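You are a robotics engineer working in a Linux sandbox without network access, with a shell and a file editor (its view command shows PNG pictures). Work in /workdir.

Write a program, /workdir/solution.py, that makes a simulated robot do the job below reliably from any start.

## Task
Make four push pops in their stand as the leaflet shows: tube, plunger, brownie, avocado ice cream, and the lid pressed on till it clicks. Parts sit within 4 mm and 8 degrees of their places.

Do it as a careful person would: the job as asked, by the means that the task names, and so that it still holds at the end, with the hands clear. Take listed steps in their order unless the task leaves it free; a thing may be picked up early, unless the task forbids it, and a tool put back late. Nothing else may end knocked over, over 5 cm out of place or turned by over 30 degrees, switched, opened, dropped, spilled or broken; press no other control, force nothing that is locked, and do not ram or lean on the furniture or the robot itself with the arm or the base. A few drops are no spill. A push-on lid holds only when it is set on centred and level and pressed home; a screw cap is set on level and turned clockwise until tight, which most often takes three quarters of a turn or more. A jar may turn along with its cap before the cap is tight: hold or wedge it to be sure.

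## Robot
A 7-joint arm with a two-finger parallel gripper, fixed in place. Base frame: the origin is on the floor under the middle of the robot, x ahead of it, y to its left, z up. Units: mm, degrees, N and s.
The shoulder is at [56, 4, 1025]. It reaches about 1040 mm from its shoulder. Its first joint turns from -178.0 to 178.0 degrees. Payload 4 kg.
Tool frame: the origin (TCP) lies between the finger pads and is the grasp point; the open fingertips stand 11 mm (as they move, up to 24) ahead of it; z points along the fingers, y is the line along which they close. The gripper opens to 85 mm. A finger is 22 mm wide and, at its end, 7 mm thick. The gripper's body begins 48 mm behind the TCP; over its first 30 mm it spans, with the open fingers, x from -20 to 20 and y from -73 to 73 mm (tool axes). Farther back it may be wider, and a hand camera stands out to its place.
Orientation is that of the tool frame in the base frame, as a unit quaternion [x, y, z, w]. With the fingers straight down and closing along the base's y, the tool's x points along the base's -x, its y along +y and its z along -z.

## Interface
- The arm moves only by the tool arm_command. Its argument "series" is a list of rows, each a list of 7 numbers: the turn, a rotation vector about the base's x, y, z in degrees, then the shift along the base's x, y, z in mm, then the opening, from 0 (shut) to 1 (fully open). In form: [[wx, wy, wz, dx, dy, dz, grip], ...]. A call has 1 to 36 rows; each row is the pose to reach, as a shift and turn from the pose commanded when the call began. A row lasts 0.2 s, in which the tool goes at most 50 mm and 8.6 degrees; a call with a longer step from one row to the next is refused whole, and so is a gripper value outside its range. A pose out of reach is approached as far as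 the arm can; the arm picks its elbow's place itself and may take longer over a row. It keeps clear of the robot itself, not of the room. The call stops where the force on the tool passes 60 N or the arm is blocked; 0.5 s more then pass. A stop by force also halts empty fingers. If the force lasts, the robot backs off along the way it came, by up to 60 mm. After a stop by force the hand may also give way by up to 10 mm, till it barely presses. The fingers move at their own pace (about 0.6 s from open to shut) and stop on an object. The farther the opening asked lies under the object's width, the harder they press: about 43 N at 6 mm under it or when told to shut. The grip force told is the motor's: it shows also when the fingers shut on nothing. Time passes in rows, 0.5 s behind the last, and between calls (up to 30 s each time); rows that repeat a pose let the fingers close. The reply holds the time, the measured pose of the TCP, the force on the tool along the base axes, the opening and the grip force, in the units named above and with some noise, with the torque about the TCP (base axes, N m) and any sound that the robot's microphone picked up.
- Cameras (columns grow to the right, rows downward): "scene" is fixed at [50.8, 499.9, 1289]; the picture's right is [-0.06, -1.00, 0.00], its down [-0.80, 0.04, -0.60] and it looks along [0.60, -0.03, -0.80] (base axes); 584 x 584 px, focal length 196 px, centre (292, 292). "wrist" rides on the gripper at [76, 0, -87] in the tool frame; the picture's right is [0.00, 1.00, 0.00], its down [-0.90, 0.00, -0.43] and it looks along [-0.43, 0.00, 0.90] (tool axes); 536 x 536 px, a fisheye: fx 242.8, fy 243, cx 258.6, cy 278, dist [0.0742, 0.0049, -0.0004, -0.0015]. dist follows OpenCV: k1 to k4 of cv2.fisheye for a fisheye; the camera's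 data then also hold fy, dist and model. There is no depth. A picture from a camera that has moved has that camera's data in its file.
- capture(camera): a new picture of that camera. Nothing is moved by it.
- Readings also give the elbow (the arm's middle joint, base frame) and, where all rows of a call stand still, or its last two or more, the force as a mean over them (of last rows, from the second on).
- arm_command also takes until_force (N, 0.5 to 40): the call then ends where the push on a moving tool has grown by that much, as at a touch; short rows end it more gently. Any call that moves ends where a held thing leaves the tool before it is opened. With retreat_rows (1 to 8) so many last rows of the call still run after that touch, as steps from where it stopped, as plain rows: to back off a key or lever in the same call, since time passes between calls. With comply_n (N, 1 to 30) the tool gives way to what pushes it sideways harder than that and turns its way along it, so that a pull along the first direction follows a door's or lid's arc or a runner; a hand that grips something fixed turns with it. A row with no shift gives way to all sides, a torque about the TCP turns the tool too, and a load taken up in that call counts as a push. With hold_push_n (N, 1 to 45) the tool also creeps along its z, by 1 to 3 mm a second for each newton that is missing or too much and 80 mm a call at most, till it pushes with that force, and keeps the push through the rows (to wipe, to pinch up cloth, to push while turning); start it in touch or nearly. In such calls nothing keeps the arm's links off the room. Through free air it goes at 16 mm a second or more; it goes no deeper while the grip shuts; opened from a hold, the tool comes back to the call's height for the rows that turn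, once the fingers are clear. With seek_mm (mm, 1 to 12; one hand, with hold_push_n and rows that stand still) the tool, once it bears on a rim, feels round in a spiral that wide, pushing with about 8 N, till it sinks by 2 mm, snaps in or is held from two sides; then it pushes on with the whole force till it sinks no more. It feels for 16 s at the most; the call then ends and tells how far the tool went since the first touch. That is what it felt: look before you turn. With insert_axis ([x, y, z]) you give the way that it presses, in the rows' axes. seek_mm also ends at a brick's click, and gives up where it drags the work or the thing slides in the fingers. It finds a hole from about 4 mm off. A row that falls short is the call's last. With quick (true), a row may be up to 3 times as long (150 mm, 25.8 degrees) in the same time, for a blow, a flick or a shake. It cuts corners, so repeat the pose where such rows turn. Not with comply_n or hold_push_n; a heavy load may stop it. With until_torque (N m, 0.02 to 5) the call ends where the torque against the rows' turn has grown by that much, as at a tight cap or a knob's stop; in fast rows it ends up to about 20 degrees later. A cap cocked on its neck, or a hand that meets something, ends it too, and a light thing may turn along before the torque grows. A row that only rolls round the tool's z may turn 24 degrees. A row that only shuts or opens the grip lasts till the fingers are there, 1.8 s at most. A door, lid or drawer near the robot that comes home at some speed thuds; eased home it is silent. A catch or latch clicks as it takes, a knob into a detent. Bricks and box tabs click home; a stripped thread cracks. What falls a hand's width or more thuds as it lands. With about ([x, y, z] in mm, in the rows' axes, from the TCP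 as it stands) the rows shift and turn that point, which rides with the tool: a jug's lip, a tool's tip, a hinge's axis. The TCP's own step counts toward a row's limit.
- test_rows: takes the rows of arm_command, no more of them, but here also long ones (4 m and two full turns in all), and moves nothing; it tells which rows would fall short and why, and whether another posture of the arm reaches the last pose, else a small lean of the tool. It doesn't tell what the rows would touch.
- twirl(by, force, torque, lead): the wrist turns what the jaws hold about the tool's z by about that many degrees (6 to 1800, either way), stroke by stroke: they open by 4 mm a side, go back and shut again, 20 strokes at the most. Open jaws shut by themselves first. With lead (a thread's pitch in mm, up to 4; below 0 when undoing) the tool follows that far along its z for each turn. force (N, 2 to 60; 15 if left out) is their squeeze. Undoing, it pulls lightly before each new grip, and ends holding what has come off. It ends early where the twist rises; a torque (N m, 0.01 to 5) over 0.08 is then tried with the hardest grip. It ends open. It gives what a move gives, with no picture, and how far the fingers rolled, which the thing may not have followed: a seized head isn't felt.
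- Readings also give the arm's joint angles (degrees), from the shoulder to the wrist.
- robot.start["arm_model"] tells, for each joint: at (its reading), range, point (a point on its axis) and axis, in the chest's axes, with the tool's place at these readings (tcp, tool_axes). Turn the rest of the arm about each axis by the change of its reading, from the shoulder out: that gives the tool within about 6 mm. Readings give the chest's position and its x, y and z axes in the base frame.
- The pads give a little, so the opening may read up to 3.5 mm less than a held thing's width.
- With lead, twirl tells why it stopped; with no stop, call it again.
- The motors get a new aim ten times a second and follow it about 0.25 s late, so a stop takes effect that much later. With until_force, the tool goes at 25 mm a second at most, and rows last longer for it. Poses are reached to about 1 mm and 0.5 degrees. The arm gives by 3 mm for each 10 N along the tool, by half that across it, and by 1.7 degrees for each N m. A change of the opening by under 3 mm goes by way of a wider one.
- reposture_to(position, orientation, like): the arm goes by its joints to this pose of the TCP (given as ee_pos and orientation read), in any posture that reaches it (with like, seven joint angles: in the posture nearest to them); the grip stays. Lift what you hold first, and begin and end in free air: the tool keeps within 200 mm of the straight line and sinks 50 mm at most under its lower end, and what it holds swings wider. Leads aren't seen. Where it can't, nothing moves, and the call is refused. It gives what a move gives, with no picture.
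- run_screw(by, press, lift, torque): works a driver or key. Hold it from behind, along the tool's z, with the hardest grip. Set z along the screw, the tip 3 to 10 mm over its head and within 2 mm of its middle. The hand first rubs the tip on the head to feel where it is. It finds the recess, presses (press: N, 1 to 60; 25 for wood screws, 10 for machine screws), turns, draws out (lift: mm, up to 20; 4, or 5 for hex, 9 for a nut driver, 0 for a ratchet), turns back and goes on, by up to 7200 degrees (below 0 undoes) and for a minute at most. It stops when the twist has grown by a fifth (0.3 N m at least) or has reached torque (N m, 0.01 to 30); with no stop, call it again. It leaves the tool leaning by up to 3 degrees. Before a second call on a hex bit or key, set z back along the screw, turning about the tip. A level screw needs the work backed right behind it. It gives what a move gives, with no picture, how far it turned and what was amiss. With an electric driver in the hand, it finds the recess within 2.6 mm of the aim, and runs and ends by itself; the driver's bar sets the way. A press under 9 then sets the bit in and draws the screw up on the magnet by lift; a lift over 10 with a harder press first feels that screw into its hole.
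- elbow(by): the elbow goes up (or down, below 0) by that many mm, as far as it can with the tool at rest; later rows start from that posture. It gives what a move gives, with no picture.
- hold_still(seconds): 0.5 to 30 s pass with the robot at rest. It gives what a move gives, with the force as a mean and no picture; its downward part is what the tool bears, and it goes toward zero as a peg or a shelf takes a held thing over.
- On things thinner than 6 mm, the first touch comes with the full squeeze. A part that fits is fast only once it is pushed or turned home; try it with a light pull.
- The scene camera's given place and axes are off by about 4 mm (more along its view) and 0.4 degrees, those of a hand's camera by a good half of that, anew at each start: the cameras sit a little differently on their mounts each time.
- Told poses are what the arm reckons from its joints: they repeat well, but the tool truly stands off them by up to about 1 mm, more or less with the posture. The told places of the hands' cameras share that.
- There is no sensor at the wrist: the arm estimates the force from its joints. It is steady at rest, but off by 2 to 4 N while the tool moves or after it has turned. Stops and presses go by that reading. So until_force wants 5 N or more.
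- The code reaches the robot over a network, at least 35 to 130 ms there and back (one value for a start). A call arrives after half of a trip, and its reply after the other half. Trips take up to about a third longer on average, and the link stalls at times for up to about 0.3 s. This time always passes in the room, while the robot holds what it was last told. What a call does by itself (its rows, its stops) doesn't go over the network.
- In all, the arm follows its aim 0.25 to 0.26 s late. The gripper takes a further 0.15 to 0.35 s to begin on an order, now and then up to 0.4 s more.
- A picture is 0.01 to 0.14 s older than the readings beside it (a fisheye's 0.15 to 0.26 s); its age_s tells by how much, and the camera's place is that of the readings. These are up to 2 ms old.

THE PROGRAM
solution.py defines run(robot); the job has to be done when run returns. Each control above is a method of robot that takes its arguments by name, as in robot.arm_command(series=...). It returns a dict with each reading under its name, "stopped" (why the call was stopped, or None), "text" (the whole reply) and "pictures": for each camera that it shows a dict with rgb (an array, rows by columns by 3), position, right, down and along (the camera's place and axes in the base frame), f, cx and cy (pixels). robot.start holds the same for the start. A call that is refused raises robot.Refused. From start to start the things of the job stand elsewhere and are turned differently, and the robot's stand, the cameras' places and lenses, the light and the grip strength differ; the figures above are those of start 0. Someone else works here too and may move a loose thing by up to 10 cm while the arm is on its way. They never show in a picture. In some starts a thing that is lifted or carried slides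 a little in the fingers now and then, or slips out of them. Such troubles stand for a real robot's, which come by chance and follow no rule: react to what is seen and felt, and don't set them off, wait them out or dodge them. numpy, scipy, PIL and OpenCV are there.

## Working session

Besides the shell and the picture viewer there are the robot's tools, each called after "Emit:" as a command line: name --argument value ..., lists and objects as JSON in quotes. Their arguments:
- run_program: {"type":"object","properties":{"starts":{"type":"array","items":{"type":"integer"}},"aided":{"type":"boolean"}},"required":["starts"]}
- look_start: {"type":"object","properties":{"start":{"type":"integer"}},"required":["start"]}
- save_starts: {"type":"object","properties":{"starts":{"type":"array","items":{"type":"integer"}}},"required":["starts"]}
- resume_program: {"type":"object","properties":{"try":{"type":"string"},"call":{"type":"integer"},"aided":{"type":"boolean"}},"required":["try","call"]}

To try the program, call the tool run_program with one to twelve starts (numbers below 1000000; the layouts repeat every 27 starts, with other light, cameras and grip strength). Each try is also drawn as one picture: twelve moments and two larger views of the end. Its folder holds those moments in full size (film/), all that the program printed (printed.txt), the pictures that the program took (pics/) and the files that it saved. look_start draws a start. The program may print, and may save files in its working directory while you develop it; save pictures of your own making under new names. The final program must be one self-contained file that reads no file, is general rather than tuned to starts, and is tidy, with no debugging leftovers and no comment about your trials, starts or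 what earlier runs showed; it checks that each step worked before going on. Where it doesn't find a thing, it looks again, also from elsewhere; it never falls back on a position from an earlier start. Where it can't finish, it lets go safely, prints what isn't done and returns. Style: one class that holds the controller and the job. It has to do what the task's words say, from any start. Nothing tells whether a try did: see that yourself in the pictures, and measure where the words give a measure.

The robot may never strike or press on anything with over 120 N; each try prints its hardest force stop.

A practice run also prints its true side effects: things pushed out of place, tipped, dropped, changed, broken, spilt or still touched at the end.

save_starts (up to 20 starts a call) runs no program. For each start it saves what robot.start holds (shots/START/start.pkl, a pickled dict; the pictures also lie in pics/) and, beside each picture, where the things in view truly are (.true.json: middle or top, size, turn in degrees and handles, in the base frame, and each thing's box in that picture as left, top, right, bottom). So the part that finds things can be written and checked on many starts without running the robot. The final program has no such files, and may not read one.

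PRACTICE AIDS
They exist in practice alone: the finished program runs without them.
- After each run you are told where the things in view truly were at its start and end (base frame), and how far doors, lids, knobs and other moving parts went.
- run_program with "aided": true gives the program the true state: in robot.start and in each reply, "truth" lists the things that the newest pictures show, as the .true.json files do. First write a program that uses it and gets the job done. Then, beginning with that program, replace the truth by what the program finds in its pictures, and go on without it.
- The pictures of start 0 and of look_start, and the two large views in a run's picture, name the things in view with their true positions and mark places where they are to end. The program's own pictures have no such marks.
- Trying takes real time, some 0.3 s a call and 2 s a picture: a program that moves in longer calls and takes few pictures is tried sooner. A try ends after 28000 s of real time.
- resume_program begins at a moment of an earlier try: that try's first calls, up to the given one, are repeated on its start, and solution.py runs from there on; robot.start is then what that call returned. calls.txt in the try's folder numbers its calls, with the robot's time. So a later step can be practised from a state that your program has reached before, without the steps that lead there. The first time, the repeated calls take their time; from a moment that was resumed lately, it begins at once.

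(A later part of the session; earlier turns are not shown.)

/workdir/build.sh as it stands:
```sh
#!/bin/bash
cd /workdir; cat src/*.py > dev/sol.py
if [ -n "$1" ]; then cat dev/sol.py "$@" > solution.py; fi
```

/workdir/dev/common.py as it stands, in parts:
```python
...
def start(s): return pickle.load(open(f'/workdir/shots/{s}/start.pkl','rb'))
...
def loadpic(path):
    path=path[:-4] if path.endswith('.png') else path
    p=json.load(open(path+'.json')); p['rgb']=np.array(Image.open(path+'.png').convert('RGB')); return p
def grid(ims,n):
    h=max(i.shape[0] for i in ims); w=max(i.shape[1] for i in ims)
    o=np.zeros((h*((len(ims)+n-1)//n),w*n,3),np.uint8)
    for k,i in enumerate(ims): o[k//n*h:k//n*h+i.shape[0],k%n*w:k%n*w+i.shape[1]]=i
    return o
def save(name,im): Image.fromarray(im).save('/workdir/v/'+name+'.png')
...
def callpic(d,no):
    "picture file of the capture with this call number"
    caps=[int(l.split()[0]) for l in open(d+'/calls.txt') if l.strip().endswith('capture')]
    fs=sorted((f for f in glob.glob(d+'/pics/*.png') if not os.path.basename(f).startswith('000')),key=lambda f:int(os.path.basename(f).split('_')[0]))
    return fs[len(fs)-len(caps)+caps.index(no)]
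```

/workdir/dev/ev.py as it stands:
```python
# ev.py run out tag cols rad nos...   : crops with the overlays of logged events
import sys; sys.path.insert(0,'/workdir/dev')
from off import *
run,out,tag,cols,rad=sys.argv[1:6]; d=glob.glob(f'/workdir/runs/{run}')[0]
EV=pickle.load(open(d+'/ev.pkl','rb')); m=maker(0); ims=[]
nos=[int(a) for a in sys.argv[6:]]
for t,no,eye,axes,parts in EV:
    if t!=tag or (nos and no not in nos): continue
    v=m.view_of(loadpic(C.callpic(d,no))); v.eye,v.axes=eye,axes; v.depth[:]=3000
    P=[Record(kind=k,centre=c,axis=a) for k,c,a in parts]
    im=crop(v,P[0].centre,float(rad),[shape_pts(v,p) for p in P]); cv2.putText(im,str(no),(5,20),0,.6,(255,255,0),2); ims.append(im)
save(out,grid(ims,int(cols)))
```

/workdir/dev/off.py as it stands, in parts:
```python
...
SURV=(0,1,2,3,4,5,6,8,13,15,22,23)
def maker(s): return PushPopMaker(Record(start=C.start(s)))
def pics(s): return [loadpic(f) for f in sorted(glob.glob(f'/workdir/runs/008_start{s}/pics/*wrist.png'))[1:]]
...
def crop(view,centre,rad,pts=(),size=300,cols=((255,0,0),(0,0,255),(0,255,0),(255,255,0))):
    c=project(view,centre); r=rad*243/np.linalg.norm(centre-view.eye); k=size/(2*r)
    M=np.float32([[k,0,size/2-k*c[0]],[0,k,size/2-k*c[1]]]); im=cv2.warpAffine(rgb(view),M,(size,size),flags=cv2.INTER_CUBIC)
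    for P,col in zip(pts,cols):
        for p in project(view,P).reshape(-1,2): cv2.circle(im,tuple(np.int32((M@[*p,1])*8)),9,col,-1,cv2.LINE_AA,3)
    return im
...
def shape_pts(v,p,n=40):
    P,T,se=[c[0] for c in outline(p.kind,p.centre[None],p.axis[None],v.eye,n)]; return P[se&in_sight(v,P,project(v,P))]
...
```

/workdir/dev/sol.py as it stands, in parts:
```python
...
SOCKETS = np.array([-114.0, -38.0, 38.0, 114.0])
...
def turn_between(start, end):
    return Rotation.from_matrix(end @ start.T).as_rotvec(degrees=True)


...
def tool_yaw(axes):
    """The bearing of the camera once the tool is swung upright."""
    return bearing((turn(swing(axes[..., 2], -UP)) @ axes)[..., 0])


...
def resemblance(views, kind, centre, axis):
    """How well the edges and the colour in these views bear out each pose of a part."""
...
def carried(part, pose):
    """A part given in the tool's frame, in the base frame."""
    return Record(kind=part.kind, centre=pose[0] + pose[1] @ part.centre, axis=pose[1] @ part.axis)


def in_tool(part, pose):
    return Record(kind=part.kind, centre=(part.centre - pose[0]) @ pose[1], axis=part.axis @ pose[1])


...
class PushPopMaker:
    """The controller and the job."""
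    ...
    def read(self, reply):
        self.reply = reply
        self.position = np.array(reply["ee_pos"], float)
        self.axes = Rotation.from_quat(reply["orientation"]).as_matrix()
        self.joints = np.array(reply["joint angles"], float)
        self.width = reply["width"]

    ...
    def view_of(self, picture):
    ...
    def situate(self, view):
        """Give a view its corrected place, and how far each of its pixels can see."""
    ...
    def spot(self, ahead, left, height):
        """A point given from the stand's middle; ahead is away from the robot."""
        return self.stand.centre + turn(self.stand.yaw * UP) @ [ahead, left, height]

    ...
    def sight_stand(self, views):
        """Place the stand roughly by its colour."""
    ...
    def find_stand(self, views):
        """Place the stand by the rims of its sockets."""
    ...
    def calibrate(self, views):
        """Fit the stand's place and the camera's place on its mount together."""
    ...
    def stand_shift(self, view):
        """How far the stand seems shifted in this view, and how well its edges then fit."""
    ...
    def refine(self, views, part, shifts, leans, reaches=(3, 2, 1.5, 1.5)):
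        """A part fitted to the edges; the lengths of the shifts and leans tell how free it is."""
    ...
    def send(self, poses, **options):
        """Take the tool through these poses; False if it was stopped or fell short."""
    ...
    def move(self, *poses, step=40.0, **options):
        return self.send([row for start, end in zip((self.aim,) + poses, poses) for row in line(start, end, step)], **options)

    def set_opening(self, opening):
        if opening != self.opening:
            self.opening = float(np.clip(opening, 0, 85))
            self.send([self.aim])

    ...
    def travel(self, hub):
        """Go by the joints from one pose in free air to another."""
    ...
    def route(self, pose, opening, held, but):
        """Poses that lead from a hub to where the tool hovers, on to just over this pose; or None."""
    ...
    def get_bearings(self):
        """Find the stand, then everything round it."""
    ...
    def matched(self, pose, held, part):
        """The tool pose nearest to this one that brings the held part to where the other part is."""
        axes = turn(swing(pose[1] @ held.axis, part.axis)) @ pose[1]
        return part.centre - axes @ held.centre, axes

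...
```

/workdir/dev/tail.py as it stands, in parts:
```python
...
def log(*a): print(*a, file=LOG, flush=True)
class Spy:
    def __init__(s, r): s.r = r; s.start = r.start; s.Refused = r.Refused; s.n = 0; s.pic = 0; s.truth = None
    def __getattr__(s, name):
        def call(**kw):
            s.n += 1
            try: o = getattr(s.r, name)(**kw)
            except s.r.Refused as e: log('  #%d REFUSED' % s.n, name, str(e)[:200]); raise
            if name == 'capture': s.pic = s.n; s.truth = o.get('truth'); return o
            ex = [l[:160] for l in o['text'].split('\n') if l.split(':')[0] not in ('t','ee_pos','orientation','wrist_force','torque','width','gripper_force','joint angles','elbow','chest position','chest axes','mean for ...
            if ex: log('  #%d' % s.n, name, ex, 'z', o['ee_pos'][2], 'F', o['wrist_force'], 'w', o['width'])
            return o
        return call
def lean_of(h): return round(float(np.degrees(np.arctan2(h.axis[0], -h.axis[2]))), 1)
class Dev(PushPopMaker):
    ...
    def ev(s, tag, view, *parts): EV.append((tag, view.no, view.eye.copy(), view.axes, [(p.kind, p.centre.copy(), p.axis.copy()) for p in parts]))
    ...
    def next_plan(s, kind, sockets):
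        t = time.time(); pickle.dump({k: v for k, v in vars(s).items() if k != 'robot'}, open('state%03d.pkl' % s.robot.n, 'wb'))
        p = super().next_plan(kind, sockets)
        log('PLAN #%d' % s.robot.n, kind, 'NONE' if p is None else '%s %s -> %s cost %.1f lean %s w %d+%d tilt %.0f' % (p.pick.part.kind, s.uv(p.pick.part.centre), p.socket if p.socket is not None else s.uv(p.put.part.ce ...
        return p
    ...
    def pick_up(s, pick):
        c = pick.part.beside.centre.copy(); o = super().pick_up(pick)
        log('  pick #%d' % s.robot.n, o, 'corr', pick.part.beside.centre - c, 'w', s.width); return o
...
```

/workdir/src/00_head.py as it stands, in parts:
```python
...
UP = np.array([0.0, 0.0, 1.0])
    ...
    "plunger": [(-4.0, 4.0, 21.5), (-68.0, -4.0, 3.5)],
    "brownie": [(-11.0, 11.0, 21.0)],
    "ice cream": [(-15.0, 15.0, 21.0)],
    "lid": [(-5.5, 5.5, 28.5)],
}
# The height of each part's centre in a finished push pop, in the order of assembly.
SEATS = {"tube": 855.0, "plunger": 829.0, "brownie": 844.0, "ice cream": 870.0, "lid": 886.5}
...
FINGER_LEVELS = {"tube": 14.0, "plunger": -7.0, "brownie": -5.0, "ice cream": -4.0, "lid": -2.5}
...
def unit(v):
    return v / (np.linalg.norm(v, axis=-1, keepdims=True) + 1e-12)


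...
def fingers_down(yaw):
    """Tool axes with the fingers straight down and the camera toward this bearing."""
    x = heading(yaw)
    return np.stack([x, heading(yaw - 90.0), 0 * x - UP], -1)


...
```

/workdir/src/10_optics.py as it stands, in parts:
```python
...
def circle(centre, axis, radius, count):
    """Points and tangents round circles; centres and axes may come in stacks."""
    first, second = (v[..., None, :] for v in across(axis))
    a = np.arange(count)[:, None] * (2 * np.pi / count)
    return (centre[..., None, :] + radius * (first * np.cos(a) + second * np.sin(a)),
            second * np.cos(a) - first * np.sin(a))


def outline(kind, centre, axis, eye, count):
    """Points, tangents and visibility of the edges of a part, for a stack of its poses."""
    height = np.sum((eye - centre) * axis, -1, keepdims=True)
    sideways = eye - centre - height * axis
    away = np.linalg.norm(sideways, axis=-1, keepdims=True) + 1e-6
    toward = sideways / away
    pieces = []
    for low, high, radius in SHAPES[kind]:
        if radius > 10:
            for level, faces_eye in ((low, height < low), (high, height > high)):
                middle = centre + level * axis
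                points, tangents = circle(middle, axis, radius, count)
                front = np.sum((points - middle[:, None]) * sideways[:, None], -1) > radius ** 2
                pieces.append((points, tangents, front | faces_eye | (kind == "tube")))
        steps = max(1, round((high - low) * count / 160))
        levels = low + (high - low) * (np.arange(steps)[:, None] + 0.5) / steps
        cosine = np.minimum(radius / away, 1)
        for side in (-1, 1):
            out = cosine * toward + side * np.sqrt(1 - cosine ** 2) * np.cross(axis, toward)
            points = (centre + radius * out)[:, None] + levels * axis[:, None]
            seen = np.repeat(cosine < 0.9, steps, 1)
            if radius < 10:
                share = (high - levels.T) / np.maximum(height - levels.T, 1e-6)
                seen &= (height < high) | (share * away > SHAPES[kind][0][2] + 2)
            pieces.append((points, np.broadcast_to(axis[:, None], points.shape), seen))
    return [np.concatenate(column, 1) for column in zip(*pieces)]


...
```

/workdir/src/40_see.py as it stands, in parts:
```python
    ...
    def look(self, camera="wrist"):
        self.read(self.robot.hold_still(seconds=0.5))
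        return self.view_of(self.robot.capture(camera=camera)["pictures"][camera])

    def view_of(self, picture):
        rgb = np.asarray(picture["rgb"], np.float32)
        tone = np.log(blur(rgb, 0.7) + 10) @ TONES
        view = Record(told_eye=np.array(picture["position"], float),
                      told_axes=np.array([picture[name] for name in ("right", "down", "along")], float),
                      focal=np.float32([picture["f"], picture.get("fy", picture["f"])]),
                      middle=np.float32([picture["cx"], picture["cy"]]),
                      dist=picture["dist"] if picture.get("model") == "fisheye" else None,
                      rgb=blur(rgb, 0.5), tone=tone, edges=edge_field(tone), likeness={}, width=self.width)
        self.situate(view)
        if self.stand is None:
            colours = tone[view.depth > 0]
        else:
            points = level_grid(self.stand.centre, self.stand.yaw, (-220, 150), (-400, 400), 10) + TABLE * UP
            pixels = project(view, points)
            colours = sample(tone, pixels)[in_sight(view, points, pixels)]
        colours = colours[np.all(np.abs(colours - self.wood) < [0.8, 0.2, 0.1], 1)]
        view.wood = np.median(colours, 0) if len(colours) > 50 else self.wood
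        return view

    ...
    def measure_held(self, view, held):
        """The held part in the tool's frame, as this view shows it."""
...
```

Emit:
run_program --starts '[0]'

```text
start 0: the program ran to its end; ended at 128 s after 107 calls; force stops 0; side effects: none; picture: runs/010_start0/film.png
truly, at the start (base frame, mm): push pop stand middle [414.0, 414.0, 786.0], turned -45.0 degrees; push pop tube middle [109.0, 424.0, 777.0], turned 165.0 degrees; plunger middle [181.0, 492.0, 753.0], turned -7.0 degrees; brownie round middle [582.0, 32.0, 751.0], turned 164.0 degrees; avocado ice cream round middle [528.0, -17.0, 755.0], turned -22.0 degrees; push pop tube middle [324.0, 373.0, 777.0], turned 133.0 degrees; plunger middle [440.0, 527.0, 752.0], turned -30.0 degrees; brownie round middle [428.0, 269.0, 751.0], turned 154.0 degrees; avocado ice cream round middle [639.0, 90.0, 755.0], turned 28.0 degrees; push pop tube middle [266.0, 581.0, 777.0], turned 158.0 degrees; plunger middle [264.0, 213.0, 745.0], turned 119.0 degrees; brownie round middle [478.0, 153.0, 755.0], turned 107.0 degrees; avocado ice cream round middle [628.0, 228.0, 759.0], turned -37.0 degrees; push pop tube middle [367.0, 775.0, 777.0], turned 147.0 degrees; plunger middle [325.0, 166.0, 749.0], turned 137.0 degrees; brownie round middle [540.0, 187.0, 755.0], turned 29.0 degrees
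truly, at the end (base frame, mm): push pop stand middle [414.0, 414.0, 786.0], turned -45.0 degrees; push pop tube middle [109.0, 424.0, 777.0], turned 165.0 degrees; plunger middle [181.0, 492.0, 753.0], turned -7.0 degrees; brownie round middle [582.0, 32.0, 751.0], turned 164.0 degrees; avocado ice cream round middle [528.0, -17.0, 755.0], turned -22.0 degrees; push pop tube middle [324.0, 373.0, 777.0], turned 133.0 degrees; plunger middle [440.0, 527.0, 752.0], turned -30.0 degrees; brownie round middle [428.0, 269.0, 751.0], turned 154.0 degrees; avocado ice cream round middle [639.0, 90.0, 755.0], turned 28.0 degrees; push pop tube middle [266.0, 581.0, 777.0], turned 158.0 degrees; plunger middle [264.0, 213.0, 745.0], turned 119.0 degrees; brownie round middle [478.0, 153.0, 755.0], turned 107.0 degrees; avocado ice cream round middle [628.0, 228.0, 759.0], turned -37.0 degrees; push pop tube middle [367.0, 775.0, 777.0], turned 147.0 degrees; plunger middle [325.0, 166.0, 749.0], turned 137.0 degrees; brownie round middle [540.0, 187.0, 755.0], turned 29.0 degrees
```

```bash
cd /workdir/dev && cat > t22.py <<'EOF'
from off import *
D=pickle.load(open('../runs/010_start0/D.pkl','rb')); m=maker(0)
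A=[];B=[];A2=[];B2=[];RR=[]
for aim,rs,p in D:
    pos=np.mean([r[0] for r in rs],0); R=Rotation.from_quat([r[1] for r in rs]).mean().as_matrix(); Cx=np.array([p[k] for k in('right','down','along')])
    A.append(np.hstack([Cx.T,np.eye(3)])); B.append(p['position']-pos); RR.append((R,Cx))
    print(np.std([r[0] for r in rs],0),'err',pos-aim[0],turn_between(aim[1],R),'cam in tool',(p['position']-pos)@R,turn_between(m.camera_axes.T,(Cx@R).T))
A=np.vstack(A);B=np.concatenate(B); x=np.linalg.lstsq(A,B,rcond=None)[0]; print(x,(A@x-B).reshape(-1,3).std(0))
print(D[0][1])
EOF
python t22.py
```

```text
[0. 0. 0.] err [ 0.25 -0.3  -0.1 ] [ 0.    0.   -0.33] cam in tool [ 76.45  -0.58 -88.  ] [-0.21  0.03 -0.  ]
[0.05 0.   0.  ] err [-0.13  0.13  0.3 ] [-0.11 -0.08 -0.05] cam in tool [ 75.96   0.62 -87.68] [-0.09 -0.02  0.08]
[0.05 0.05 0.05] err [-0.2  -0.14  0.37] [ 0.02 -0.29 -0.25] cam in tool [ 76.53   0.79 -87.51] [-0.08 -0.01  0.06]
[0.   0.   0.05] err [0.04 0.13 0.17] [ 0.08  0.03 -0.06] cam in tool [ 75.63   0.85 -88.11] [-0.1  -0.07 -0.01]
[0. 0. 0.] err [-0.07  0.23  0.2 ] [-0.06 -0.09  0.1 ] cam in tool [ 76.35   0.46 -87.83] [-0.09 -0.05  0.07]
[0. 0. 0.] err [-0.21  0.25  0.2 ] [0.   0.   0.13] cam in tool [ 76.72  -0.02 -87.7 ] [-0.26 -0.09  0.07]
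[0. 0. 0.] err [-0.35  0.23  0.  ] [0.16 0.2  0.03] cam in tool [ 76.64  -0.4  -88.11] [-0.21  0.01  0.04]
[0.   0.   0.05] err [-0.15 -0.07 -0.17] [0.07 0.21 0.1 ] cam in tool [ 77.05  -0.37 -87.39] [-0.18  0.03 -0.08]
[0.   0.   0.05] err [ 0.4  -0.4  -0.13] [-0.17  0.05 -0.09] cam in tool [ 75.97  -0.83 -88.03] [-0.22  0.05 -0.03]
[0. 0. 0.] err [-0.1  -0.08  0.  ] [-0.17 -0.19 -0.04] cam in tool [ 76.09  -0.86 -88.37] [-0.2   0.14  0.04]
[0.05 0.   0.  ] err [-0.15  0.03 -0.3 ] [ 0.16 -0.28  0.29] cam in tool [ 75.62  -0.78 -87.88] [-0.19  0.1   0.08]
[0.05 0.   0.05] err [-0.55 -0.13  0.07] [-0.08 -0.08 -0.03] cam in tool [ 74.74  -0.42 -87.93] [-0.09  0.18  0.04]
[0.05 0.   0.05] err [-0.45 -0.13  0.33] [ 0.18  0.04 -0.08] cam in tool [ 75.38  -0.51 -88.22] [-0.1   0.09  0.11]
[0.   0.   0.05] err [ 0.12 -0.33 -0.13] [-0.   -0.11  0.16] cam in tool [ 74.47  -0.22 -87.21] [-0.14  0.12  0.05]
[0. 0. 0.] err [-0.23 -0.33 -0.3 ] [-0.21 -0.14 -0.33] cam in tool [ 74.97  -0.91 -87.87] [-0.18  0.16 -0.02]
[0.   0.   0.05] err [-0.2   0.11  0.13] [ 0.    0.   -0.15] cam in tool [ 75.16  -0.98 -88.17] [-0.15  0.12  0.05]
[0. 0. 0.] err [0.06 0.07 0.1 ] [ 0.15  0.07 -0.15] cam in tool [ 75.11  -0.71 -87.89] [-0.19  0.21  0.06]
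[  -0.11  -30.89 -111.09    0.27    0.77    0.92] [0.17 0.13 0.18]
[([386.1, 345.3, 1079.9], [0.904, 0.428, 0.0, 0.0], [45.1, 22.6, -2.1, 71.8, 0.8, 85.6, 3.6]), ([386.1, 345.3, 1079.9], [0.904, 0.428, 0.0, 0.0], [45.1, 22.6, -2.1, 71.8, 0.8, 85.6, 3.6]), ([386.1, 345.3, 1079.9], [0.904, 0.428, 0.0, 0.0], [45.1, 22.6, -2.1, 71.8, 0.8, 85.6, 3.6])]
```

```bash
cd /workdir/dev && cat > t23.py <<'EOF'
from off import *
d='../runs/010_start0'; D=pickle.load(open(d+'/D.pkl','rb')); fs=sorted(glob.glob(d+'/pics/*wrist.png'))[1:]
for mode in('told','tool'):
    m=maker(0); m.sight_stand([m.view_of(p) for p in m.robot.start['pictures'].values()]); V=[]
    for f,(aim,rs,_) in zip(fs,D):
        p=loadpic(f)
        if mode=='tool':
            R=Rotation.from_quat(rs[-1][1]).as_matrix(); p['position']=rs[-1][0]+R@m.camera_place; p['right'],p['down'],p['along']=m.camera_axes@R.T
        V.append(m.view_of(p))
    m.find_stand(V[:1]); [m.situate(v) for v in V]; m.calibrate(V); print(mode,m.mount_error,m.stand.centre,m.stand.yaw)
    S=np.array([np.r_[m.stand_shift(v)] for v in V]); print(S.T); print(S[S[:,3]>.4].std(0))
EOF
python t23.py
```

```text
told [-1.79  0.12 -1.9  -0.01 -0.29 -0.12] [412.58 414.6    0.  ] 45.12757950904253
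[[-0.08  0.08  0.05  0.23  0.03  0.9   0.07  0.55 -0.18 -0.32  0.14 -0.06 -0.1   0.33 -0.01  0.1   0.1 ]
 [ 0.07 -0.09  0.56 -0.28  0.05 -0.03  0.42  0.15 -0.06  0.29  0.23  0.01 -0.31  0.69 -0.15 -0.04 -0.22]
 [ 0.    0.08  0.66  0.19  0.3   0.33  0.15 -0.03  0.17 -0.05  0.03 -0.21  0.04 -0.3  -0.56 -0.04 -0.04]
 [ 0.66  0.68  0.66  0.69  0.7   0.69  0.71  0.68  0.7   0.67  0.58  0.64  0.68  0.64  0.68  0.69  0.67]]
[0.27 0.28 0.26 0.03]
tool [-2.63  0.29 -1.5  -0.14 -0.35 -0.23] [412.26 414.17   0.  ] 45.082781801723
[[-0.15  0.11  0.49  0.04  0.12  0.17 -0.1  -0.05  0.21 -0.13  0.09 -0.13 -0.6   0.65  0.01 -0.23 -0.05]
 [ 0.1  -0.15  0.13 -0.28  0.13  0.62  0.35  0.05  0.06 -0.13  0.41  0.13 -0.32  0.2  -0.34 -0.45  0.03]
 [-0.08  0.16  0.54 -0.11 -0.07  0.03 -0.   -0.15  0.2  -0.06  0.05 -0.17  0.02 -0.31 -0.47 -0.08 -0.13]
 [ 0.66  0.67  0.66  0.69  0.7   0.68  0.71  0.68  0.7   0.67  0.57  0.64  0.7   0.64  0.68  0.69  0.67]]
[0.27 0.28 0.21 0.03]
```

```bash
cd /workdir
python - <<'EOF'
import re
def sub(f,a,b):
    s=open(f).read(); assert s.count(a)==1,(f,a,s.count(a)); open(f,'w').write(s.replace(a,b))
sub('src/00_head.py','''    "brownie": [(-11.0, 11.0, 21.0)],
    "ice cream": [(-15.0, 15.0, 21.0)],
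    "lid": [(-5.5, 5.5, 28.5)],
}
''','''    "brownie": [(-11.0, 11.0, 20.7)],
    "ice cream": [(-15.0, 15.0, 20.8)],
    "lid": [(-5.5, 5.5, 28.5)],
}
EDGE_RADII = {"brownie": 2.5, "ice cream": 2.5}
''')
sub('src/10_optics.py','''            for level, faces_eye in ((low, height < low), (high, height > high)):
                middle = centre + level * axis
                points, tangents = circle(middle, axis, radius, count)
                front = np.sum((points - middle[:, None]) * sideways[:, None], -1) > radius ** 2
                pieces.append((points, tangents, front | faces_eye | (kind == "tube")))
''','''            out, tangents = circle(0 * centre, axis, 1, count)
            wall_facing = np.sum(out * sideways[:, None], -1) - radius
            for level, sign in ((low, -1), (high, 1)):
                end, end_facing = sign * axis[:, None], sign * (height - level)
                points = (centre + level * axis)[:, None] + radius * out
                if kind in EDGE_RADII:
                    grazed = unit(np.abs(end_facing)[..., None] * out + np.abs(wall_facing)[..., None] * end)
                    points = points + EDGE_RADII[kind] * (grazed - out - end)
                pieces.append((points, tangents, (wall_facing > 0) | (end_facing > 0) | (kind == "tube")))
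''')
sub('src/40_see.py','''        self.situate(view)
        if self.stand is None:''','''        if view.dist is not None:
            view.told_eye, view.told_axes = self.position + self.axes @ self.camera_place, self.camera_axes @ self.axes.T
        self.situate(view)
        if self.stand is None:''')
sub('dev/off.py','''def maker(s): return PushPopMaker(Record(start=C.start(s)))''','''class Off(PushPopMaker):
    def view_of(m,p,pose=None):
        if p.get('model')=='fisheye':
            m.axes=np.array([p[k] for k in('right','down','along')]).T@m.camera_axes; m.position=p['position']-m.axes@m.camera_place
            if pose: m.position,m.axes,m.width=pose
        return super().view_of(p)
def maker(s): return Off(Record(start=C.start(s)))''')
EOF
cat > dev/sub.py <<'EOF'
def sub(f,a,b):
    s=open(f).read(); assert s.count(a)==1,(f,a[:60],s.count(a)); open(f,'w').write(s.replace(a,b))
EOF
cat > dev/exp2.py <<'EOF'

POSES = {}
class Exp(Dev):
    def view_of(s, p): v = super().view_of(p); POSES[v.no] = (s.position, s.axes, s.width); return v
    def exact(s, pose, n=3):
        s.move(pose, step=10); es = []
        for _ in range(n):
            e = pose[0] - s.position; es.append(round(float(np.linalg.norm(e[:2])), 2))
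            if np.linalg.norm(e[:2]) < 0.15: break
            s.send([(s.aim[0] + e, s.aim[1])])
        return es
    def put_down(s, put, socket):
        if put.part.kind != 'plunger': return super().put_down(put, socket)
        s.travel(put.route[0]); held = put.held; tube = s.seated[socket][0]
        for dyaw in (0, 90):
            R = fingers_down(s.stand.yaw + dyaw); T = tube.centre * [1, 1, 0]
            def at(off, z): return s.matched((None, R), held, Record(centre=T + off + (z + 4) * UP, axis=UP))
            for z in (975, 930, 900):
                s.move(at(0, z), step=20); v = s.look(); held = s.measure_held(v, held); s.stand_shift(v)
            for d in (R[:, 1], -R[:, 1], R[:, 0], -R[:, 0]):
                log('DIR', dyaw, d @ R, 'held', held.centre, lean_of(held))
                for off in (0.8, 1.2, 1.6, 2.0, 2.4, 2.8):
                    es = s.exact(at(off * d, 894)); f0 = s.robot.hold_still(seconds=0.5)['wrist_force']
                    s.move((s.aim[0] - 4.5 * UP, s.aim[1]), step=1.5); s.read(s.robot.hold_still(seconds=0.5)); f = np.array(s.reply['wrist_force']) - f0
                    c = carried(held, (s.position, s.axes)).centre - T
                    s.move((s.aim[0] + 4.5 * UP, s.aim[1])); v = s.look(); h = PushPopMaker.measure_held(s, v, held)
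                    log('  off', off, es, '#%d' % v.no, 'at', (c * [1, 1, 0]) @ R, 'z %.1f' % (c[2] - 4), 'dF', f, 'moved', h.centre - held.centre, '%.1f' % (lean_of(h) - lean_of(held)))
                    if abs(lean_of(h) - lean_of(held)) > 1 or c[2] - 4 > 891: held = h; break
            s.move(at(0, 975), step=20)
        raise SystemExit
def run(robot):
    FINGER_LEVELS['plunger'] = -0.5
    m = Exp(Spy(robot))
    try:
        m.get_bearings()
        for kind in ('tube', 'plunger'):
            plan = m.next_plan(kind, [1])
            if m.pick_up(plan.pick): m.put_down(plan.put, plan.socket)
    except SystemExit: pass
    except Exception: log(traceback.format_exc()); print('CRASH')
    pickle.dump(EV, open('ev.pkl', 'wb')); pickle.dump(POSES, open('poses.pkl', 'wb'))
EOF
./build.sh dev/tail.py dev/exp2.py
```

```text
(no output)
```

Emit:
run_program --starts '[5]' --aided true

```text
start 5: the program ran to its end; ended at 497 s after 479 calls; force stops 0; side effects: pop plunger1 is still touched; picture: runs/011_start5/film.png
truly, at the start (base frame, mm): push pop stand middle [520.0, 308.0, 786.0], turned -45.0 degrees; push pop tube middle [241.0, 317.0, 777.0], turned -23.0 degrees; plunger middle [322.0, 285.0, 780.0], turned -46.0 degrees; brownie round middle [627.0, 56.0, 755.0], turned 100.0 degrees; avocado ice cream round middle [516.0, 180.0, 755.0], turned 42.0 degrees; push pop tube middle [470.0, 632.0, 777.0], turned 32.0 degrees; plunger middle [372.0, 232.0, 780.0], turned -46.0 degrees; brownie round middle [855.0, 257.0, 751.0], turned -164.0 degrees; avocado ice cream round middle [706.0, 134.0, 759.0], turned 66.0 degrees; push pop tube middle [347.0, 463.0, 777.0], turned -97.0 degrees; plunger middle [382.0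, 165.0, 770.0], turned -72.0 degrees; brownie round middle [563.0, -56.0, 751.0], turned 48.0 degrees; avocado ice cream round middle [667.0, -101.0, 755.0], turned 110.0 degrees; push pop tube middle [524.0, 436.0, 777.0], turned 58.0 degrees; plunger middle [344.0, 352.0, 752.0], turned 59.0 degrees; brownie round middle [882.0, 150.0, 751.0], turned 144.0 degrees
truly, at the end (base frame, mm): push pop stand middle [520.0, 308.0, 786.0], turned -45.0 degrees; push pop tube middle [241.0, 317.0, 777.0], turned -23.0 degrees; plunger middle [322.0, 285.0, 780.0], turned -46.0 degrees; brownie round middle [627.0, 56.0, 755.0], turned 100.0 degrees; avocado ice cream round middle [516.0, 180.0, 755.0], turned 42.0 degrees; push pop tube middle [470.0, 632.0, 777.0], turned 32.0 degrees; plunger middle [541.0, 286.0, 948.0], turned 79.0 degrees; brownie round middle [855.0, 257.0, 751.0], turned -164.0 degrees; avocado ice cream round middle [706.0, 134.0, 759.0], turned 66.0 degrees; push pop tube middle [347.0, 463.0, 777.0], turned -97.0 degrees; plunger middle [382.0, 165.0, 770.0], turned -71.0 degrees; brownie round middle [563.0, -56.0, 751.0], turned 48.0 degrees; avocado ice cream round middle [667.0, -101.0, 755.0], turned 110.0 degrees; push pop tube middle [547.0, 280.0, 855.0], turned 57.0 degrees; plunger middle [344.0, 352.0, 752.0], turned 59.0 degrees; push pop lid middle [161.0, 380.0, 749.0], turned -147.0 degrees
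```

```bash
cd /workdir && cut -c1-170 runs/011_start5/log.txt
```

```text
STOCK #33 11 missing [0, 0, 0, 0, 0] min score 0.6
PLAN #33 tube tube [ 94.1  87.9 777. ] -> 1 cost 0.0 lean -0.0 w 50+14 tilt 0 5s
  pick #44 True corr [-0.7 -0.5  0. ] w 49.2
  held #48 [ 0.4  0.4 -0.1] lean 0.4 [0.77, 0.56, 1.61] err [-0.1 -0.1 -0.3]
    shift #48 [ 0.3 -0.3  0.1] 0.68
    shift #57 [ 0.2 -0.3  0.1] 0.65
    shift #60 [ 0.5 -0.5 -0.1] 0.70
  seat #60 tube 1 OK [[1.0, 0.61, 0.99], [1.0, 0.64, 0.62]] [0.2 0.  0.2]
    true [(' tube', [0.8, -0.6, 855.0], 0)]
PLAN #60 plunger plunger [-157.6   50.7  811.4] -> 1 cost 0.0 lean -0.0 w 43+14 tilt 1 4s
  pick #71 True corr [ 0.  -0.4  0. ] w 42.0
  held #75 [-0.3  0.2  0. ] lean -0.1 [0.75, 0.64, 0.45] err [ 0.4 -0.2  0.2]
    shift #75 [ 0.1 -0.4 -0. ] 0.67
  held #78 [ 0.   0.1 -0.1] lean -0.1 [0.75, 0.65, 0.44] err [ 0.2  0.  -0.4]
    shift #78 [ 0.4 -0.1 -0. ] 0.68
  held #81 [ 0.2  0.  -0.2] lean -0.1 [0.75, 0.61, 0.44] err [-0.1  0.3 -0.5]
    shift #81 [ 0.4 -0.1  0.2] 0.68
DIR 0 [0. 1. 0.] held [-0.1  0.3 21.2] -0.3
  off 0.8 [0.57, 0.92, 0.51] #91 at [-0.3  0.7  0. ] z 889.3 dF [-0.7 -0.3  0.3] moved [ 0.1  0.1 -0.2] -0.1
  off 1.2 [0.47, 0.83, 0.72] #101 at [-0.   0.8  0. ] z 889.7 dF [ 0.  -0.5  0. ] moved [ 0.1  0.1 -0.2] -0.1
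  off 1.6 [0.45, 0.44, 0.77] #111 at [0.5 0.8 0. ] z 889.6 dF [-0.3 -0.1 -0.2] moved [ 0.1  0.  -0.2] 0.0
  off 2.0 [0.44, 1.02, 0.64] #121 at [-0.3  2.   0. ] z 889.5 dF [ 0.5 -0.6  0.7] moved [ 0.1  0.  -0.2] 0.0
  off 2.4 [0.33, 0.8, 0.71] #131 at [0.3 2.8 0. ] z 889.1 dF [-1.2 -0.8  1.4] moved [ 0.1  0.  -0.3] 0.0
  off 2.8 [0.08] #138 at [0.4 2.8 0. ] z 889.2 dF [ 0.3 -0.2  0.6] moved [ 0.   0.  -0.1] 0.0
DIR 0 [-0. -1.  0.] held [-0.1  0.3 21.2] -0.3
  off 0.8 [0.61, 0.92, 0.65] #148 at [ 0.4 -1.3  0. ] z 889.5 dF [-0.5  1.3 -0.7] moved [ 0.1  0.  -0.2] 0.0
  off 1.2 [0.25, 0.23, 0.23] #158 at [-0.1 -1.1  0. ] z 890.4 dF [ 0.1 -0.1  0.4] moved [ 0.   0.1 -0.2] -0.1
  off 1.6 [0.7, 0.49, 0.52] #168 at [ 0.1 -1.6  0. ] z 890.2 dF [-0.7 -0.4 -0.1] moved [-0.   0.1 -0.1] -0.1
  off 2.0 [0.4, 0.4, 0.74] #178 at [ 0.4 -1.4  0. ] z 889.2 dF [ 0.6 -0.7  0.7] moved [ 0.   0.1 -0.2] 0.0
  off 2.4 [0.15, 0.26, 0.99] #188 at [-0.6 -2.1  0. ] z 890.1 dF [ 0.7 -0.2  0. ] moved [-0.   0.1 -0.1] -0.1
  off 2.8 [0.45, 0.84, 0.97] #198 at [-0.1 -2.3  0. ] z 890.0 dF [ 0.4  0.6 -0.3] moved [ 0.   0.1 -0.1] -0.1
DIR 0 [1. 0. 0.] held [-0.1  0.3 21.2] -0.3
  off 0.8 [0.45, 0.58, 0.58] #208 at [ 1.5 -0.2  0. ] z 889.1 dF [0.5 1.  0.6] moved [ 0.1 -0.  -0.2] 0.0
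  off 1.2 [0.3, 0.79, 0.58] #218 at [ 1.3 -0.2  0. ] z 889.6 dF [ 0.2 -0.2 -0.3] moved [ 0.1  0.  -0.2] 0.0
  off 1.6 [0.6, 1.07, 0.8] #228 at [2.5 0.3 0. ] z 889.7 dF [ 0.6 -0.4  0.3] moved [ 0.   0.  -0.2] 0.0
  off 2.0 [0.69, 0.81, 0.5] #238 at [ 2.1 -0.4  0. ] z 890.0 dF [-0.5  0.3  0.1] moved [ 0.1  0.1 -0.2] 0.0
  off 2.4 [0.67, 1.05, 0.62] #248 at [2.5 0.8 0. ] z 889.2 dF [-0.1 -0.4  0.3] moved [-0.   0.  -0.2] -0.1
  off 2.8 [0.47, 0.64, 0.33] #258 at [ 2.1 -0.1  0. ] z 889.5 dF [-1.1 -1.3 -0.2] moved [ 0.1  0.1 -0.2] 0.0
DIR 0 [-1. -0.  0.] held [-0.1  0.3 21.2] -0.3
  off 0.8 [0.49, 0.54, 0.31] #268 at [-0.8 -0.4  0. ] z 890.1 dF [ 0.3  0.5 -0.3] moved [ 0.   0.1 -0.1] -0.1
  off 1.2 [0.83, 0.69, 0.51] #278 at [-1.3 -0.   0. ] z 889.3 dF [-0.8 -1.3  0.5] moved [ 0.1  0.  -0.2] 0.0
  off 1.6 [0.43, 0.87, 0.36] #288 at [-1.1  0.2  0. ] z 889.4 dF [ 0.6  0.1 -1. ] moved [ 0.1  0.  -0.2] 0.0
  off 2.0 [0.49, 0.57, 0.91] #298 at [-2.3  0.6  0. ] z 890.3 dF [-1.2  0.3 -0.2] moved [ 0.1  0.1 -0.2] -0.1
  off 2.4 [0.68, 0.55, 0.49] #308 at [-1.9  0.6  0. ] z 890.1 dF [ 0.4 -1.   0.1] moved [ 0.1  0.  -0.1] 0.0
  off 2.8 [0.35, 1.25, 0.86] #318 at [-3.2 -0.4  0. ] z 889.3 dF [ 0.4 -0.7  0.2] moved [ 0.1  0.1 -0.1] 0.0
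  held #322 [ 0.1  0.1 -0.1] lean -0.1 [0.76, 0.67, 0.91] err [-0.1 -0.1 -2.5]
    shift #322 [-0.1  0.3 -0.3] 0.64
  held #325 [ 0.   0.  -0.1] lean -0.2 [0.75, 0.68, 0.94] err [ 0.2  0.2 -2.5]
    shift #325 [ 0.3  0.5 -0.2] 0.64
  held #328 [ 0.1  0.  -0.1] lean -0.1 [0.74, 0.67, 0.93] err [ 0.1  0.4 -2.5]
    shift #328 [ 0.2  0.3 -0.2] 0.63
DIR 90 [0. 1. 0.] held [ 0.1  0.4 21. ] -0.7
  off 0.8 [0.61, 0.58, 0.91] #338 at [0.5 0.8 0. ] z 890.2 dF [-1.3 -0.7 -0.2] moved [ 0.1  0.  -0.1] -0.1
  off 1.2 [0.86, 0.97, 0.85] #348 at [0.6 1.4 0. ] z 889.0 dF [-0.5 -0.2  1.5] moved [-0.3  0.   3.2] 14.8
DIR 90 [-0. -1.  0.] held [-0.1  0.5 24.1] 14.1
  off 0.8 [0.64, 0.79, 0.47] #358 at [-0.7 -0.8  0. ] z 889.2 dF [0.8 1.6 0. ] moved [ 0.  -0.  -0.1] 0.0
  off 1.2 [0.74, 0.66, 1.32] #368 at [ 0.7 -0.9  0. ] z 890.0 dF [ 0.4  0.8 -0.4] moved [-0.  -0.   0.1] 0.0
  off 1.6 [0.84, 1.05, 0.42] #378 at [-0.5 -1.6  0. ] z 890.2 dF [-0.2  0.4  0.3] moved [-0.   0.1 -0. ] 0.0
  off 2.0 [0.79, 0.8, 1.19] #388 at [ 0.6 -1.6  0. ] z 889.2 dF [-0.3 -0.7  0.4] moved [-0.1  0.   0.2] -0.1
  off 2.4 [0.98, 0.54, 0.53] #398 at [-0.1 -1.4  0. ] z 889.8 dF [ 0.4 -0.7 -0.3] moved [-0.1  0.   0.1] 0.0
  off 2.8 [0.48, 0.55, 0.17] #408 at [-0.1 -3.2  0. ] z 888.5 dF [0.6 0.3 0.7] moved [ 0.9  0.  -4.4] -15.9
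DIR 90 [1. 0. 0.] held [ 0.8  0.5 19.7] -1.8
  off 0.8 [0.8, 0.6, 0.5] #418 at [ 1.  -0.1  0. ] z 890.5 dF [0.4 0.4 3.4] moved [-0.9  0.   4.5] 15.5
DIR 90 [-1. -0.  0.] held [-0.1  0.5 24.2] 13.7
  off 0.8 [0.39, 1.02, 0.62] #428 at [-1.5  0.   0. ] z 890.1 dF [-0.1 -0.2 -0.7] moved [-0. -0. -0.] 0.0
  off 1.2 [0.3, 0.34, 0.47] #438 at [-0.2  0.   0. ] z 889.6 dF [-0.5  0.7 -0.1] moved [ 0.  -0.1 -0.2] 0.0
  off 1.6 [0.55, 0.67, 0.48] #448 at [-1.4 -0.3  0. ] z 889.7 dF [0.4 0.2 0.3] moved [-0.  -0.  -0.1] 0.0
  off 2.0 [0.79, 0.37, 0.28] #458 at [-1.8  0.4  0. ] z 889.9 dF [-0.2 -0.2 -0.6] moved [-0.1 -0.  -0. ] 0.0
  off 2.4 [0.62, 0.55, 0.97] #468 at [-1.3 -0.3  0. ] z 889.4 dF [-0.3  0.2  1.2] moved [-0.  -0.  -0.1] 0.0
  off 2.8 [0.7, 0.55, 0.35] #478 at [-3.3  0.1  0. ] z 888.9 dF [-0.2 -0.9  0.1] moved [-0.  -0.  -0.1] 0.0
```

```bash
cd /workdir/dev && cat >> off.py <<'EOF'
def load(run,state=None):
    "maker in the last (or given) saved state of a run, and a function call no -> view"
    d=glob.glob(f'/workdir/runs/{run}')[0]; s=int(d.split('start')[-1]); m=maker(s if s<32 else s%27)
    vars(m).update(pickle.load(open(sorted(glob.glob(d+'/state*.pkl'))[-1] if state is None else f'{d}/state{state:03d}.pkl','rb'))); P=pickle.load(open(d+'/poses.pkl','rb'))
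    def view(no): v=m.view_of(loadpic(C.callpic(d,no)),P[no]); v.no=no; return v
    return m,view,sorted(k for k in P if k)
EOF
cat > t24.py <<'EOF'
from off import *
m,view,nos=load('011_start5'); tube=m.seated[1][0]; print(tube.centre)
EV=pickle.load(open('../runs/011_start5/ev.pkl','rb')); held=None; ims=[]; out=[]
for no in [n for n in nos if n>=75]:
    v=view(no)
    if held is None: k,c,a=[e for e in EV if e[1]==75][0][4][0]; held=in_tool(Record(kind=k,centre=c,axis=a),(m.position,m.axes))
    held=m.measure_held(v,held); sh=m.stand_shift(v)[0]
    cs=tube.centre+np.c_[np.mgrid[-3:3:.2,-3:3:.2].reshape(2,-1).T,np.zeros(900)]; b=cs[np.argmax(resemblance([v],'tube',cs,0*cs+UP)[0])]
    t=m.refine([v],Record(kind='tube',centre=b,axis=UP),np.diag([2,2,.1]),[],(1.5,1,1))
    out.append(f'{no}:{((t.centre-tube.centre)@fingers_down(m.stand.yaw))[:2].round(1)}')
    if no in(75,78,81,138,198,258,318,328): ims.append(crop(v,tube.centre+15*UP,45,[shape_pts(v,t,30)],400))
print(*out); save('a',grid(ims,4))
EOF
export OMP_NUM_THREADS=1 OPENBLAS_NUM_THREADS=1; python t24.py
```

```text
[546.32 281.68 855.17]
75:[-0.8  0.5] 78:[-0.7  0.4] 81:[-1.   0.6] 91:[-1.1  0.8] 101:[-1.3  0.5] 111:[-1.1  0.8] 121:[-1.3  0.6] 131:[-1.   1.5] 138:[-1.1  1.6] 148:[0.3 0.8] 158:[-1.1  1. ] 168:[-1.   0.9] 178:[-0.9  1.1] 188:[-1.   0.4] 198:[-1.   0.3] 208:[-1.   0.1] 218:[-1.1  0.5] 228:[-1.   0.2] 238:[-0.9  0.4] 248:[-0.8  0.4] 258:[-0.8  0.3] 268:[-0.4  0.4] 278:[-0.7  0.5] 288:[-0.7  0.5] 298:[-0.6  0.4] 308:[-0.8  0.3] 318:[-0.9  0.4] 322:[-0.3  0.6] 325:[0.  0.8] 328:[-0.2  0.7] 338:[-0.2  0.7] 348:[ 0.  -0.6] 358:[ 0.1 -3.8] 368:[ 0.1 -3.8] 378:[ 0.1 -3.7] 388:[ 1.6 -1.7] 398:[-0.1 -3.5] 408:[ 0.  -3.8] 418:[-0.3  1. ] 428:[-0.1 -3.9] 438:[ 0.  -3.6] 448:[-0.1 -3.7] 458:[ 0.1 -3.7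] 468:[-0.1 -3.6] 478:[-0.1 -3.7]
```

View /workdir/v/a.png

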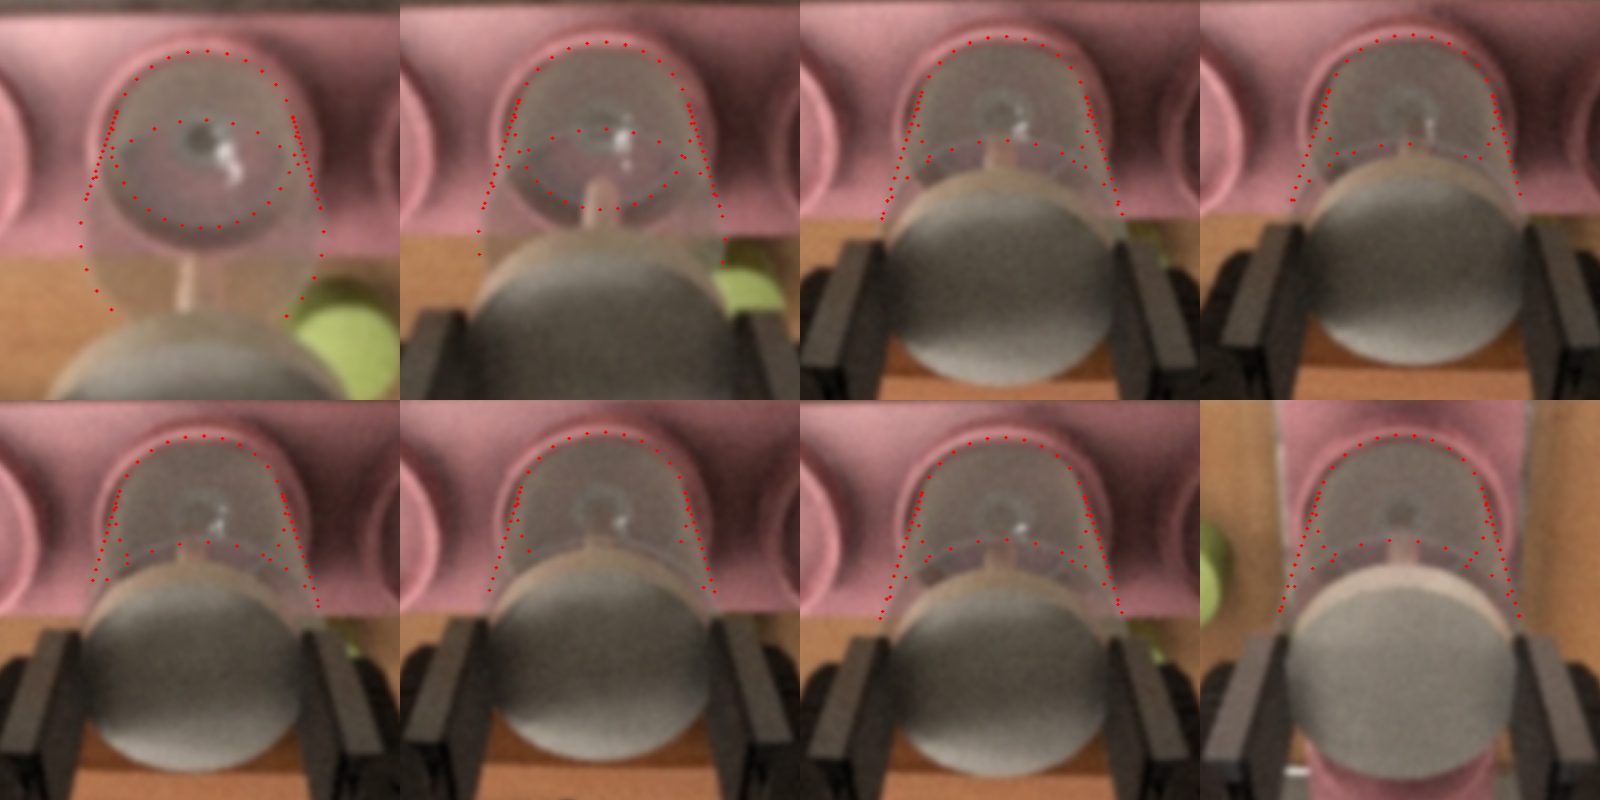

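```bash
cd /workdir && sed -n 183,188p runs/009_start5/calls.txt && cat > dev/exp3.py <<'EOF'

def run(robot):
    m = Dev(Spy(robot)); st = pickle.load(open('/workdir/runs/009_start5/state168.pkl', 'rb'))
    for k in ('stand', 'fixtures', 'tray', 'table', 'mount_error', 'wood', 'seated', 'loose', 'camera_place', 'camera_axes', 'shoulder'): setattr(m, k, st[k])
    def snap(tag):
        m.look(); c = m.spot(0, SOCKETS[1], 0)
        log(tag, '#%d' % m.robot.n, m.position - c, turn_between(fingers_down(tool_yaw(m.axes)), m.axes), m.width, [(t['name'][-5:], (t['centre'] - c).round(1).tolist(), t['tilt']) for t in m.robot.truth if np.linalg.norm((t['centre'] - c)[:2]) < 30])
    snap('before'); m.opening = 31
    m.set_opening(52); snap('open')
    m.move((m.aim[0] + 30 * UP, m.aim[1]), step=15); snap('up')
    for name, d in (('zero', 0), ('0.05', 0.05), ('0.2', 0.2), ('0.5', 0.5)):
        E = []
        for i in range(6):
            m.send([(m.aim[0] + d * (-1) ** i * UP, m.aim[1])]); E.append(m.position - m.aim[0])
        log(name, *E)
    E = []
    for i in range(4): m.set_opening(60 - 8 * (i % 2)); E.append(m.position - m.aim[0])
    log('grip', *E)
EOF
python - <<'EOF'
import sys; sys.path.insert(0,'dev')
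from sub import sub
sub('dev/tail.py',"class Spy:\n    def __init__(s, r): s.r = r; s.start = r.start;","class Spy:\n    def __init__(s, r): s.r = r; s.start = {**pickle.load(open('/workdir/shots/0/start.pkl', 'rb')), **{k: v for k, v in r.start.items() if v is not None and (k != 'pictures' or 'wrist' in v)}} if r.start.get('t', 1) else r.start;")
EOF
./build.sh dev/tail.py dev/exp3.py
```

```text
183 291.4 s capture
184 293.0 s arm_command
185 295.4 s arm_command
186 296.6 s arm_command
187 297.6 s arm_command
188 298.8 s arm_command
```

Emit:
resume_program --try "runs/009_start5" --call 185 --aided true

```text
start 5: the program ran to its end; ended at 325 s after 36 calls; force stops 0; side effects: none; picture: runs/012_start5/film.png
truly, at the start (base frame, mm): push pop stand middle [520.0, 308.0, 786.0], turned -45.0 degrees; push pop tube middle [241.0, 317.0, 777.0], turned -23.0 degrees; plunger middle [322.0, 285.0, 780.0], turned -46.0 degrees; brownie round middle [627.0, 56.0, 755.0], turned 100.0 degrees; avocado ice cream round middle [516.0, 180.0, 755.0], turned 42.0 degrees; push pop tube middle [470.0, 632.0, 777.0], turned 32.0 degrees; plunger middle [372.0, 232.0, 780.0], turned -46.0 degrees; brownie round middle [855.0, 257.0, 751.0], turned -164.0 degrees; avocado ice cream round middle [706.0, 134.0, 759.0], turned 66.0 degrees; push pop tube middle [347.0, 463.0, 777.0], turned -97.0 degrees; plunger middle [382.0, 165.0, 770.0], turned -72.0 degrees; brownie round middle [563.0, -56.0, 751.0], turned 48.0 degrees; avocado ice cream round middle [667.0, -101.0, 755.0], turned 110.0 degrees; push pop tube middle [524.0, 436.0, 777.0], turned 58.0 degrees; plunger middle [344.0, 352.0, 752.0], turned 59.0 degrees; brownie round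 middle [882.0, 150.0, 751.0], turned 144.0 degrees
truly, at the end (base frame, mm): push pop stand middle [520.0, 308.0, 786.0], turned -45.0 degrees; push pop tube middle [547.0, 281.0, 855.0], turned -60.0 degrees; plunger middle [542.0, 289.0, 858.0], turned -27.0 degrees; brownie round middle [627.0, 56.0, 755.0], turned 100.0 degrees; avocado ice cream round middle [516.0, 180.0, 755.0], turned 42.0 degrees; push pop tube middle [439.0, 388.0, 855.0], turned 32.0 degrees; plunger middle [601.0, 228.0, 797.0], turned 24.0 degrees; brownie round middle [855.0, 257.0, 751.0], turned -164.0 degrees; avocado ice cream round middle [706.0, 134.0, 759.0], turned 66.0 degrees; push pop tube middle [493.0, 335.0, 855.0], turned -98.0 degrees; plunger middle [382.0, 165.0, 770.0], turned -71.0 degrees; brownie round middle [563.0, -56.0, 751.0], turned 48.0 degrees; avocado ice cream round middle [667.0, -101.0, 755.0], turned 110.0 degrees; push pop tube middle [600.0, 228.0, 855.0], turned 58.0 degrees; plunger middle [344.0, 352.0, 752.0], turned 59.0 degrees; brownie round middle [882.0, 150.0, 751.0], turned 144.0 degrees
```

```bash
cd /workdir && cut -c1-200 runs/012_start5/log.txt
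```

```text
before #2 [  1.8   0.4 916.3] [-0.1 -0.  -0. ] 42.4 [(' tube', [1.6, -0.5, 855.0], 0), ('unger', [2.6, 0.5, 870.0], 1)]
open #5 [  1.8   0.4 916.3] [-0.1 -0.  -0. ] 52.0 [(' tube', [1.6, -0.5, 855.0], 0), ('unger', [-3.4, 7.5, 858.0], 18)]
up #8 [  0.8   0.  946.2] [-0.1 -0.  -0. ] 52.0 [(' tube', [1.6, -0.5, 855.0], 0), ('unger', [-3.4, 7.5, 858.0], 18)]
zero [-0.9 -0.4  0.3] [-0.9 -0.4  0.3] [-0.9 -0.4  0.3] [-0.9 -0.4  0.3] [-0.9 -0.4  0.3] [-0.9 -0.4  0.3]
0.05 [-0.9 -0.4  0.2] [-0.9 -0.4  0.3] [-0.9 -0.4  0.2] [-0.9 -0.4  0.3] [-0.9 -0.4  0.2] [-0.9 -0.4  0.3]
0.2 [-0.9 -0.4  0.1] [-0.9 -0.4  0.3] [-0.9 -0.4  0.1] [-0.9 -0.4  0.3] [-0.9 -0.4  0.1] [-0.9 -0.4  0.3]
0.5 [-0.9 -0.4 -0.2] [-0.9 -0.4  0.3] [-0.9 -0.4 -0.2] [-0.9 -0.4  0.3] [-0.9 -0.4 -0.2] [-0.9 -0.4  0.3]
grip [-0.9 -0.4  0.3] [-0.9 -0.4  0.3] [-0.8 -0.4  0.3] [-0.8 -0.4  0.3]
```

```bash
cd /workdir/dev && cat > t25.py <<'EOF'
from off import *
ims=[]
for s,no in((0,129),(5,129),(0,48),(10,48)):
    d=f'../runs/009_start{s}'; m=maker(s); e=[e for e in pickle.load(open(d+'/ev.pkl','rb')) if e[1]==no and e[0]=='held'][0]
    v=m.view_of(loadpic(C.callpic(d,no))); v.eye,v.axes=e[2],e[3]; k,c,a=e[4][0]
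    im=crop(v,c-30*a,36,[],450).astype(float); ims.append(np.clip((im-im.mean((0,1)))*2.2+128,0,255).astype(np.uint8))
save('a',grid(ims,4))
EOF
python t25.py
```

```text
(no output)
```

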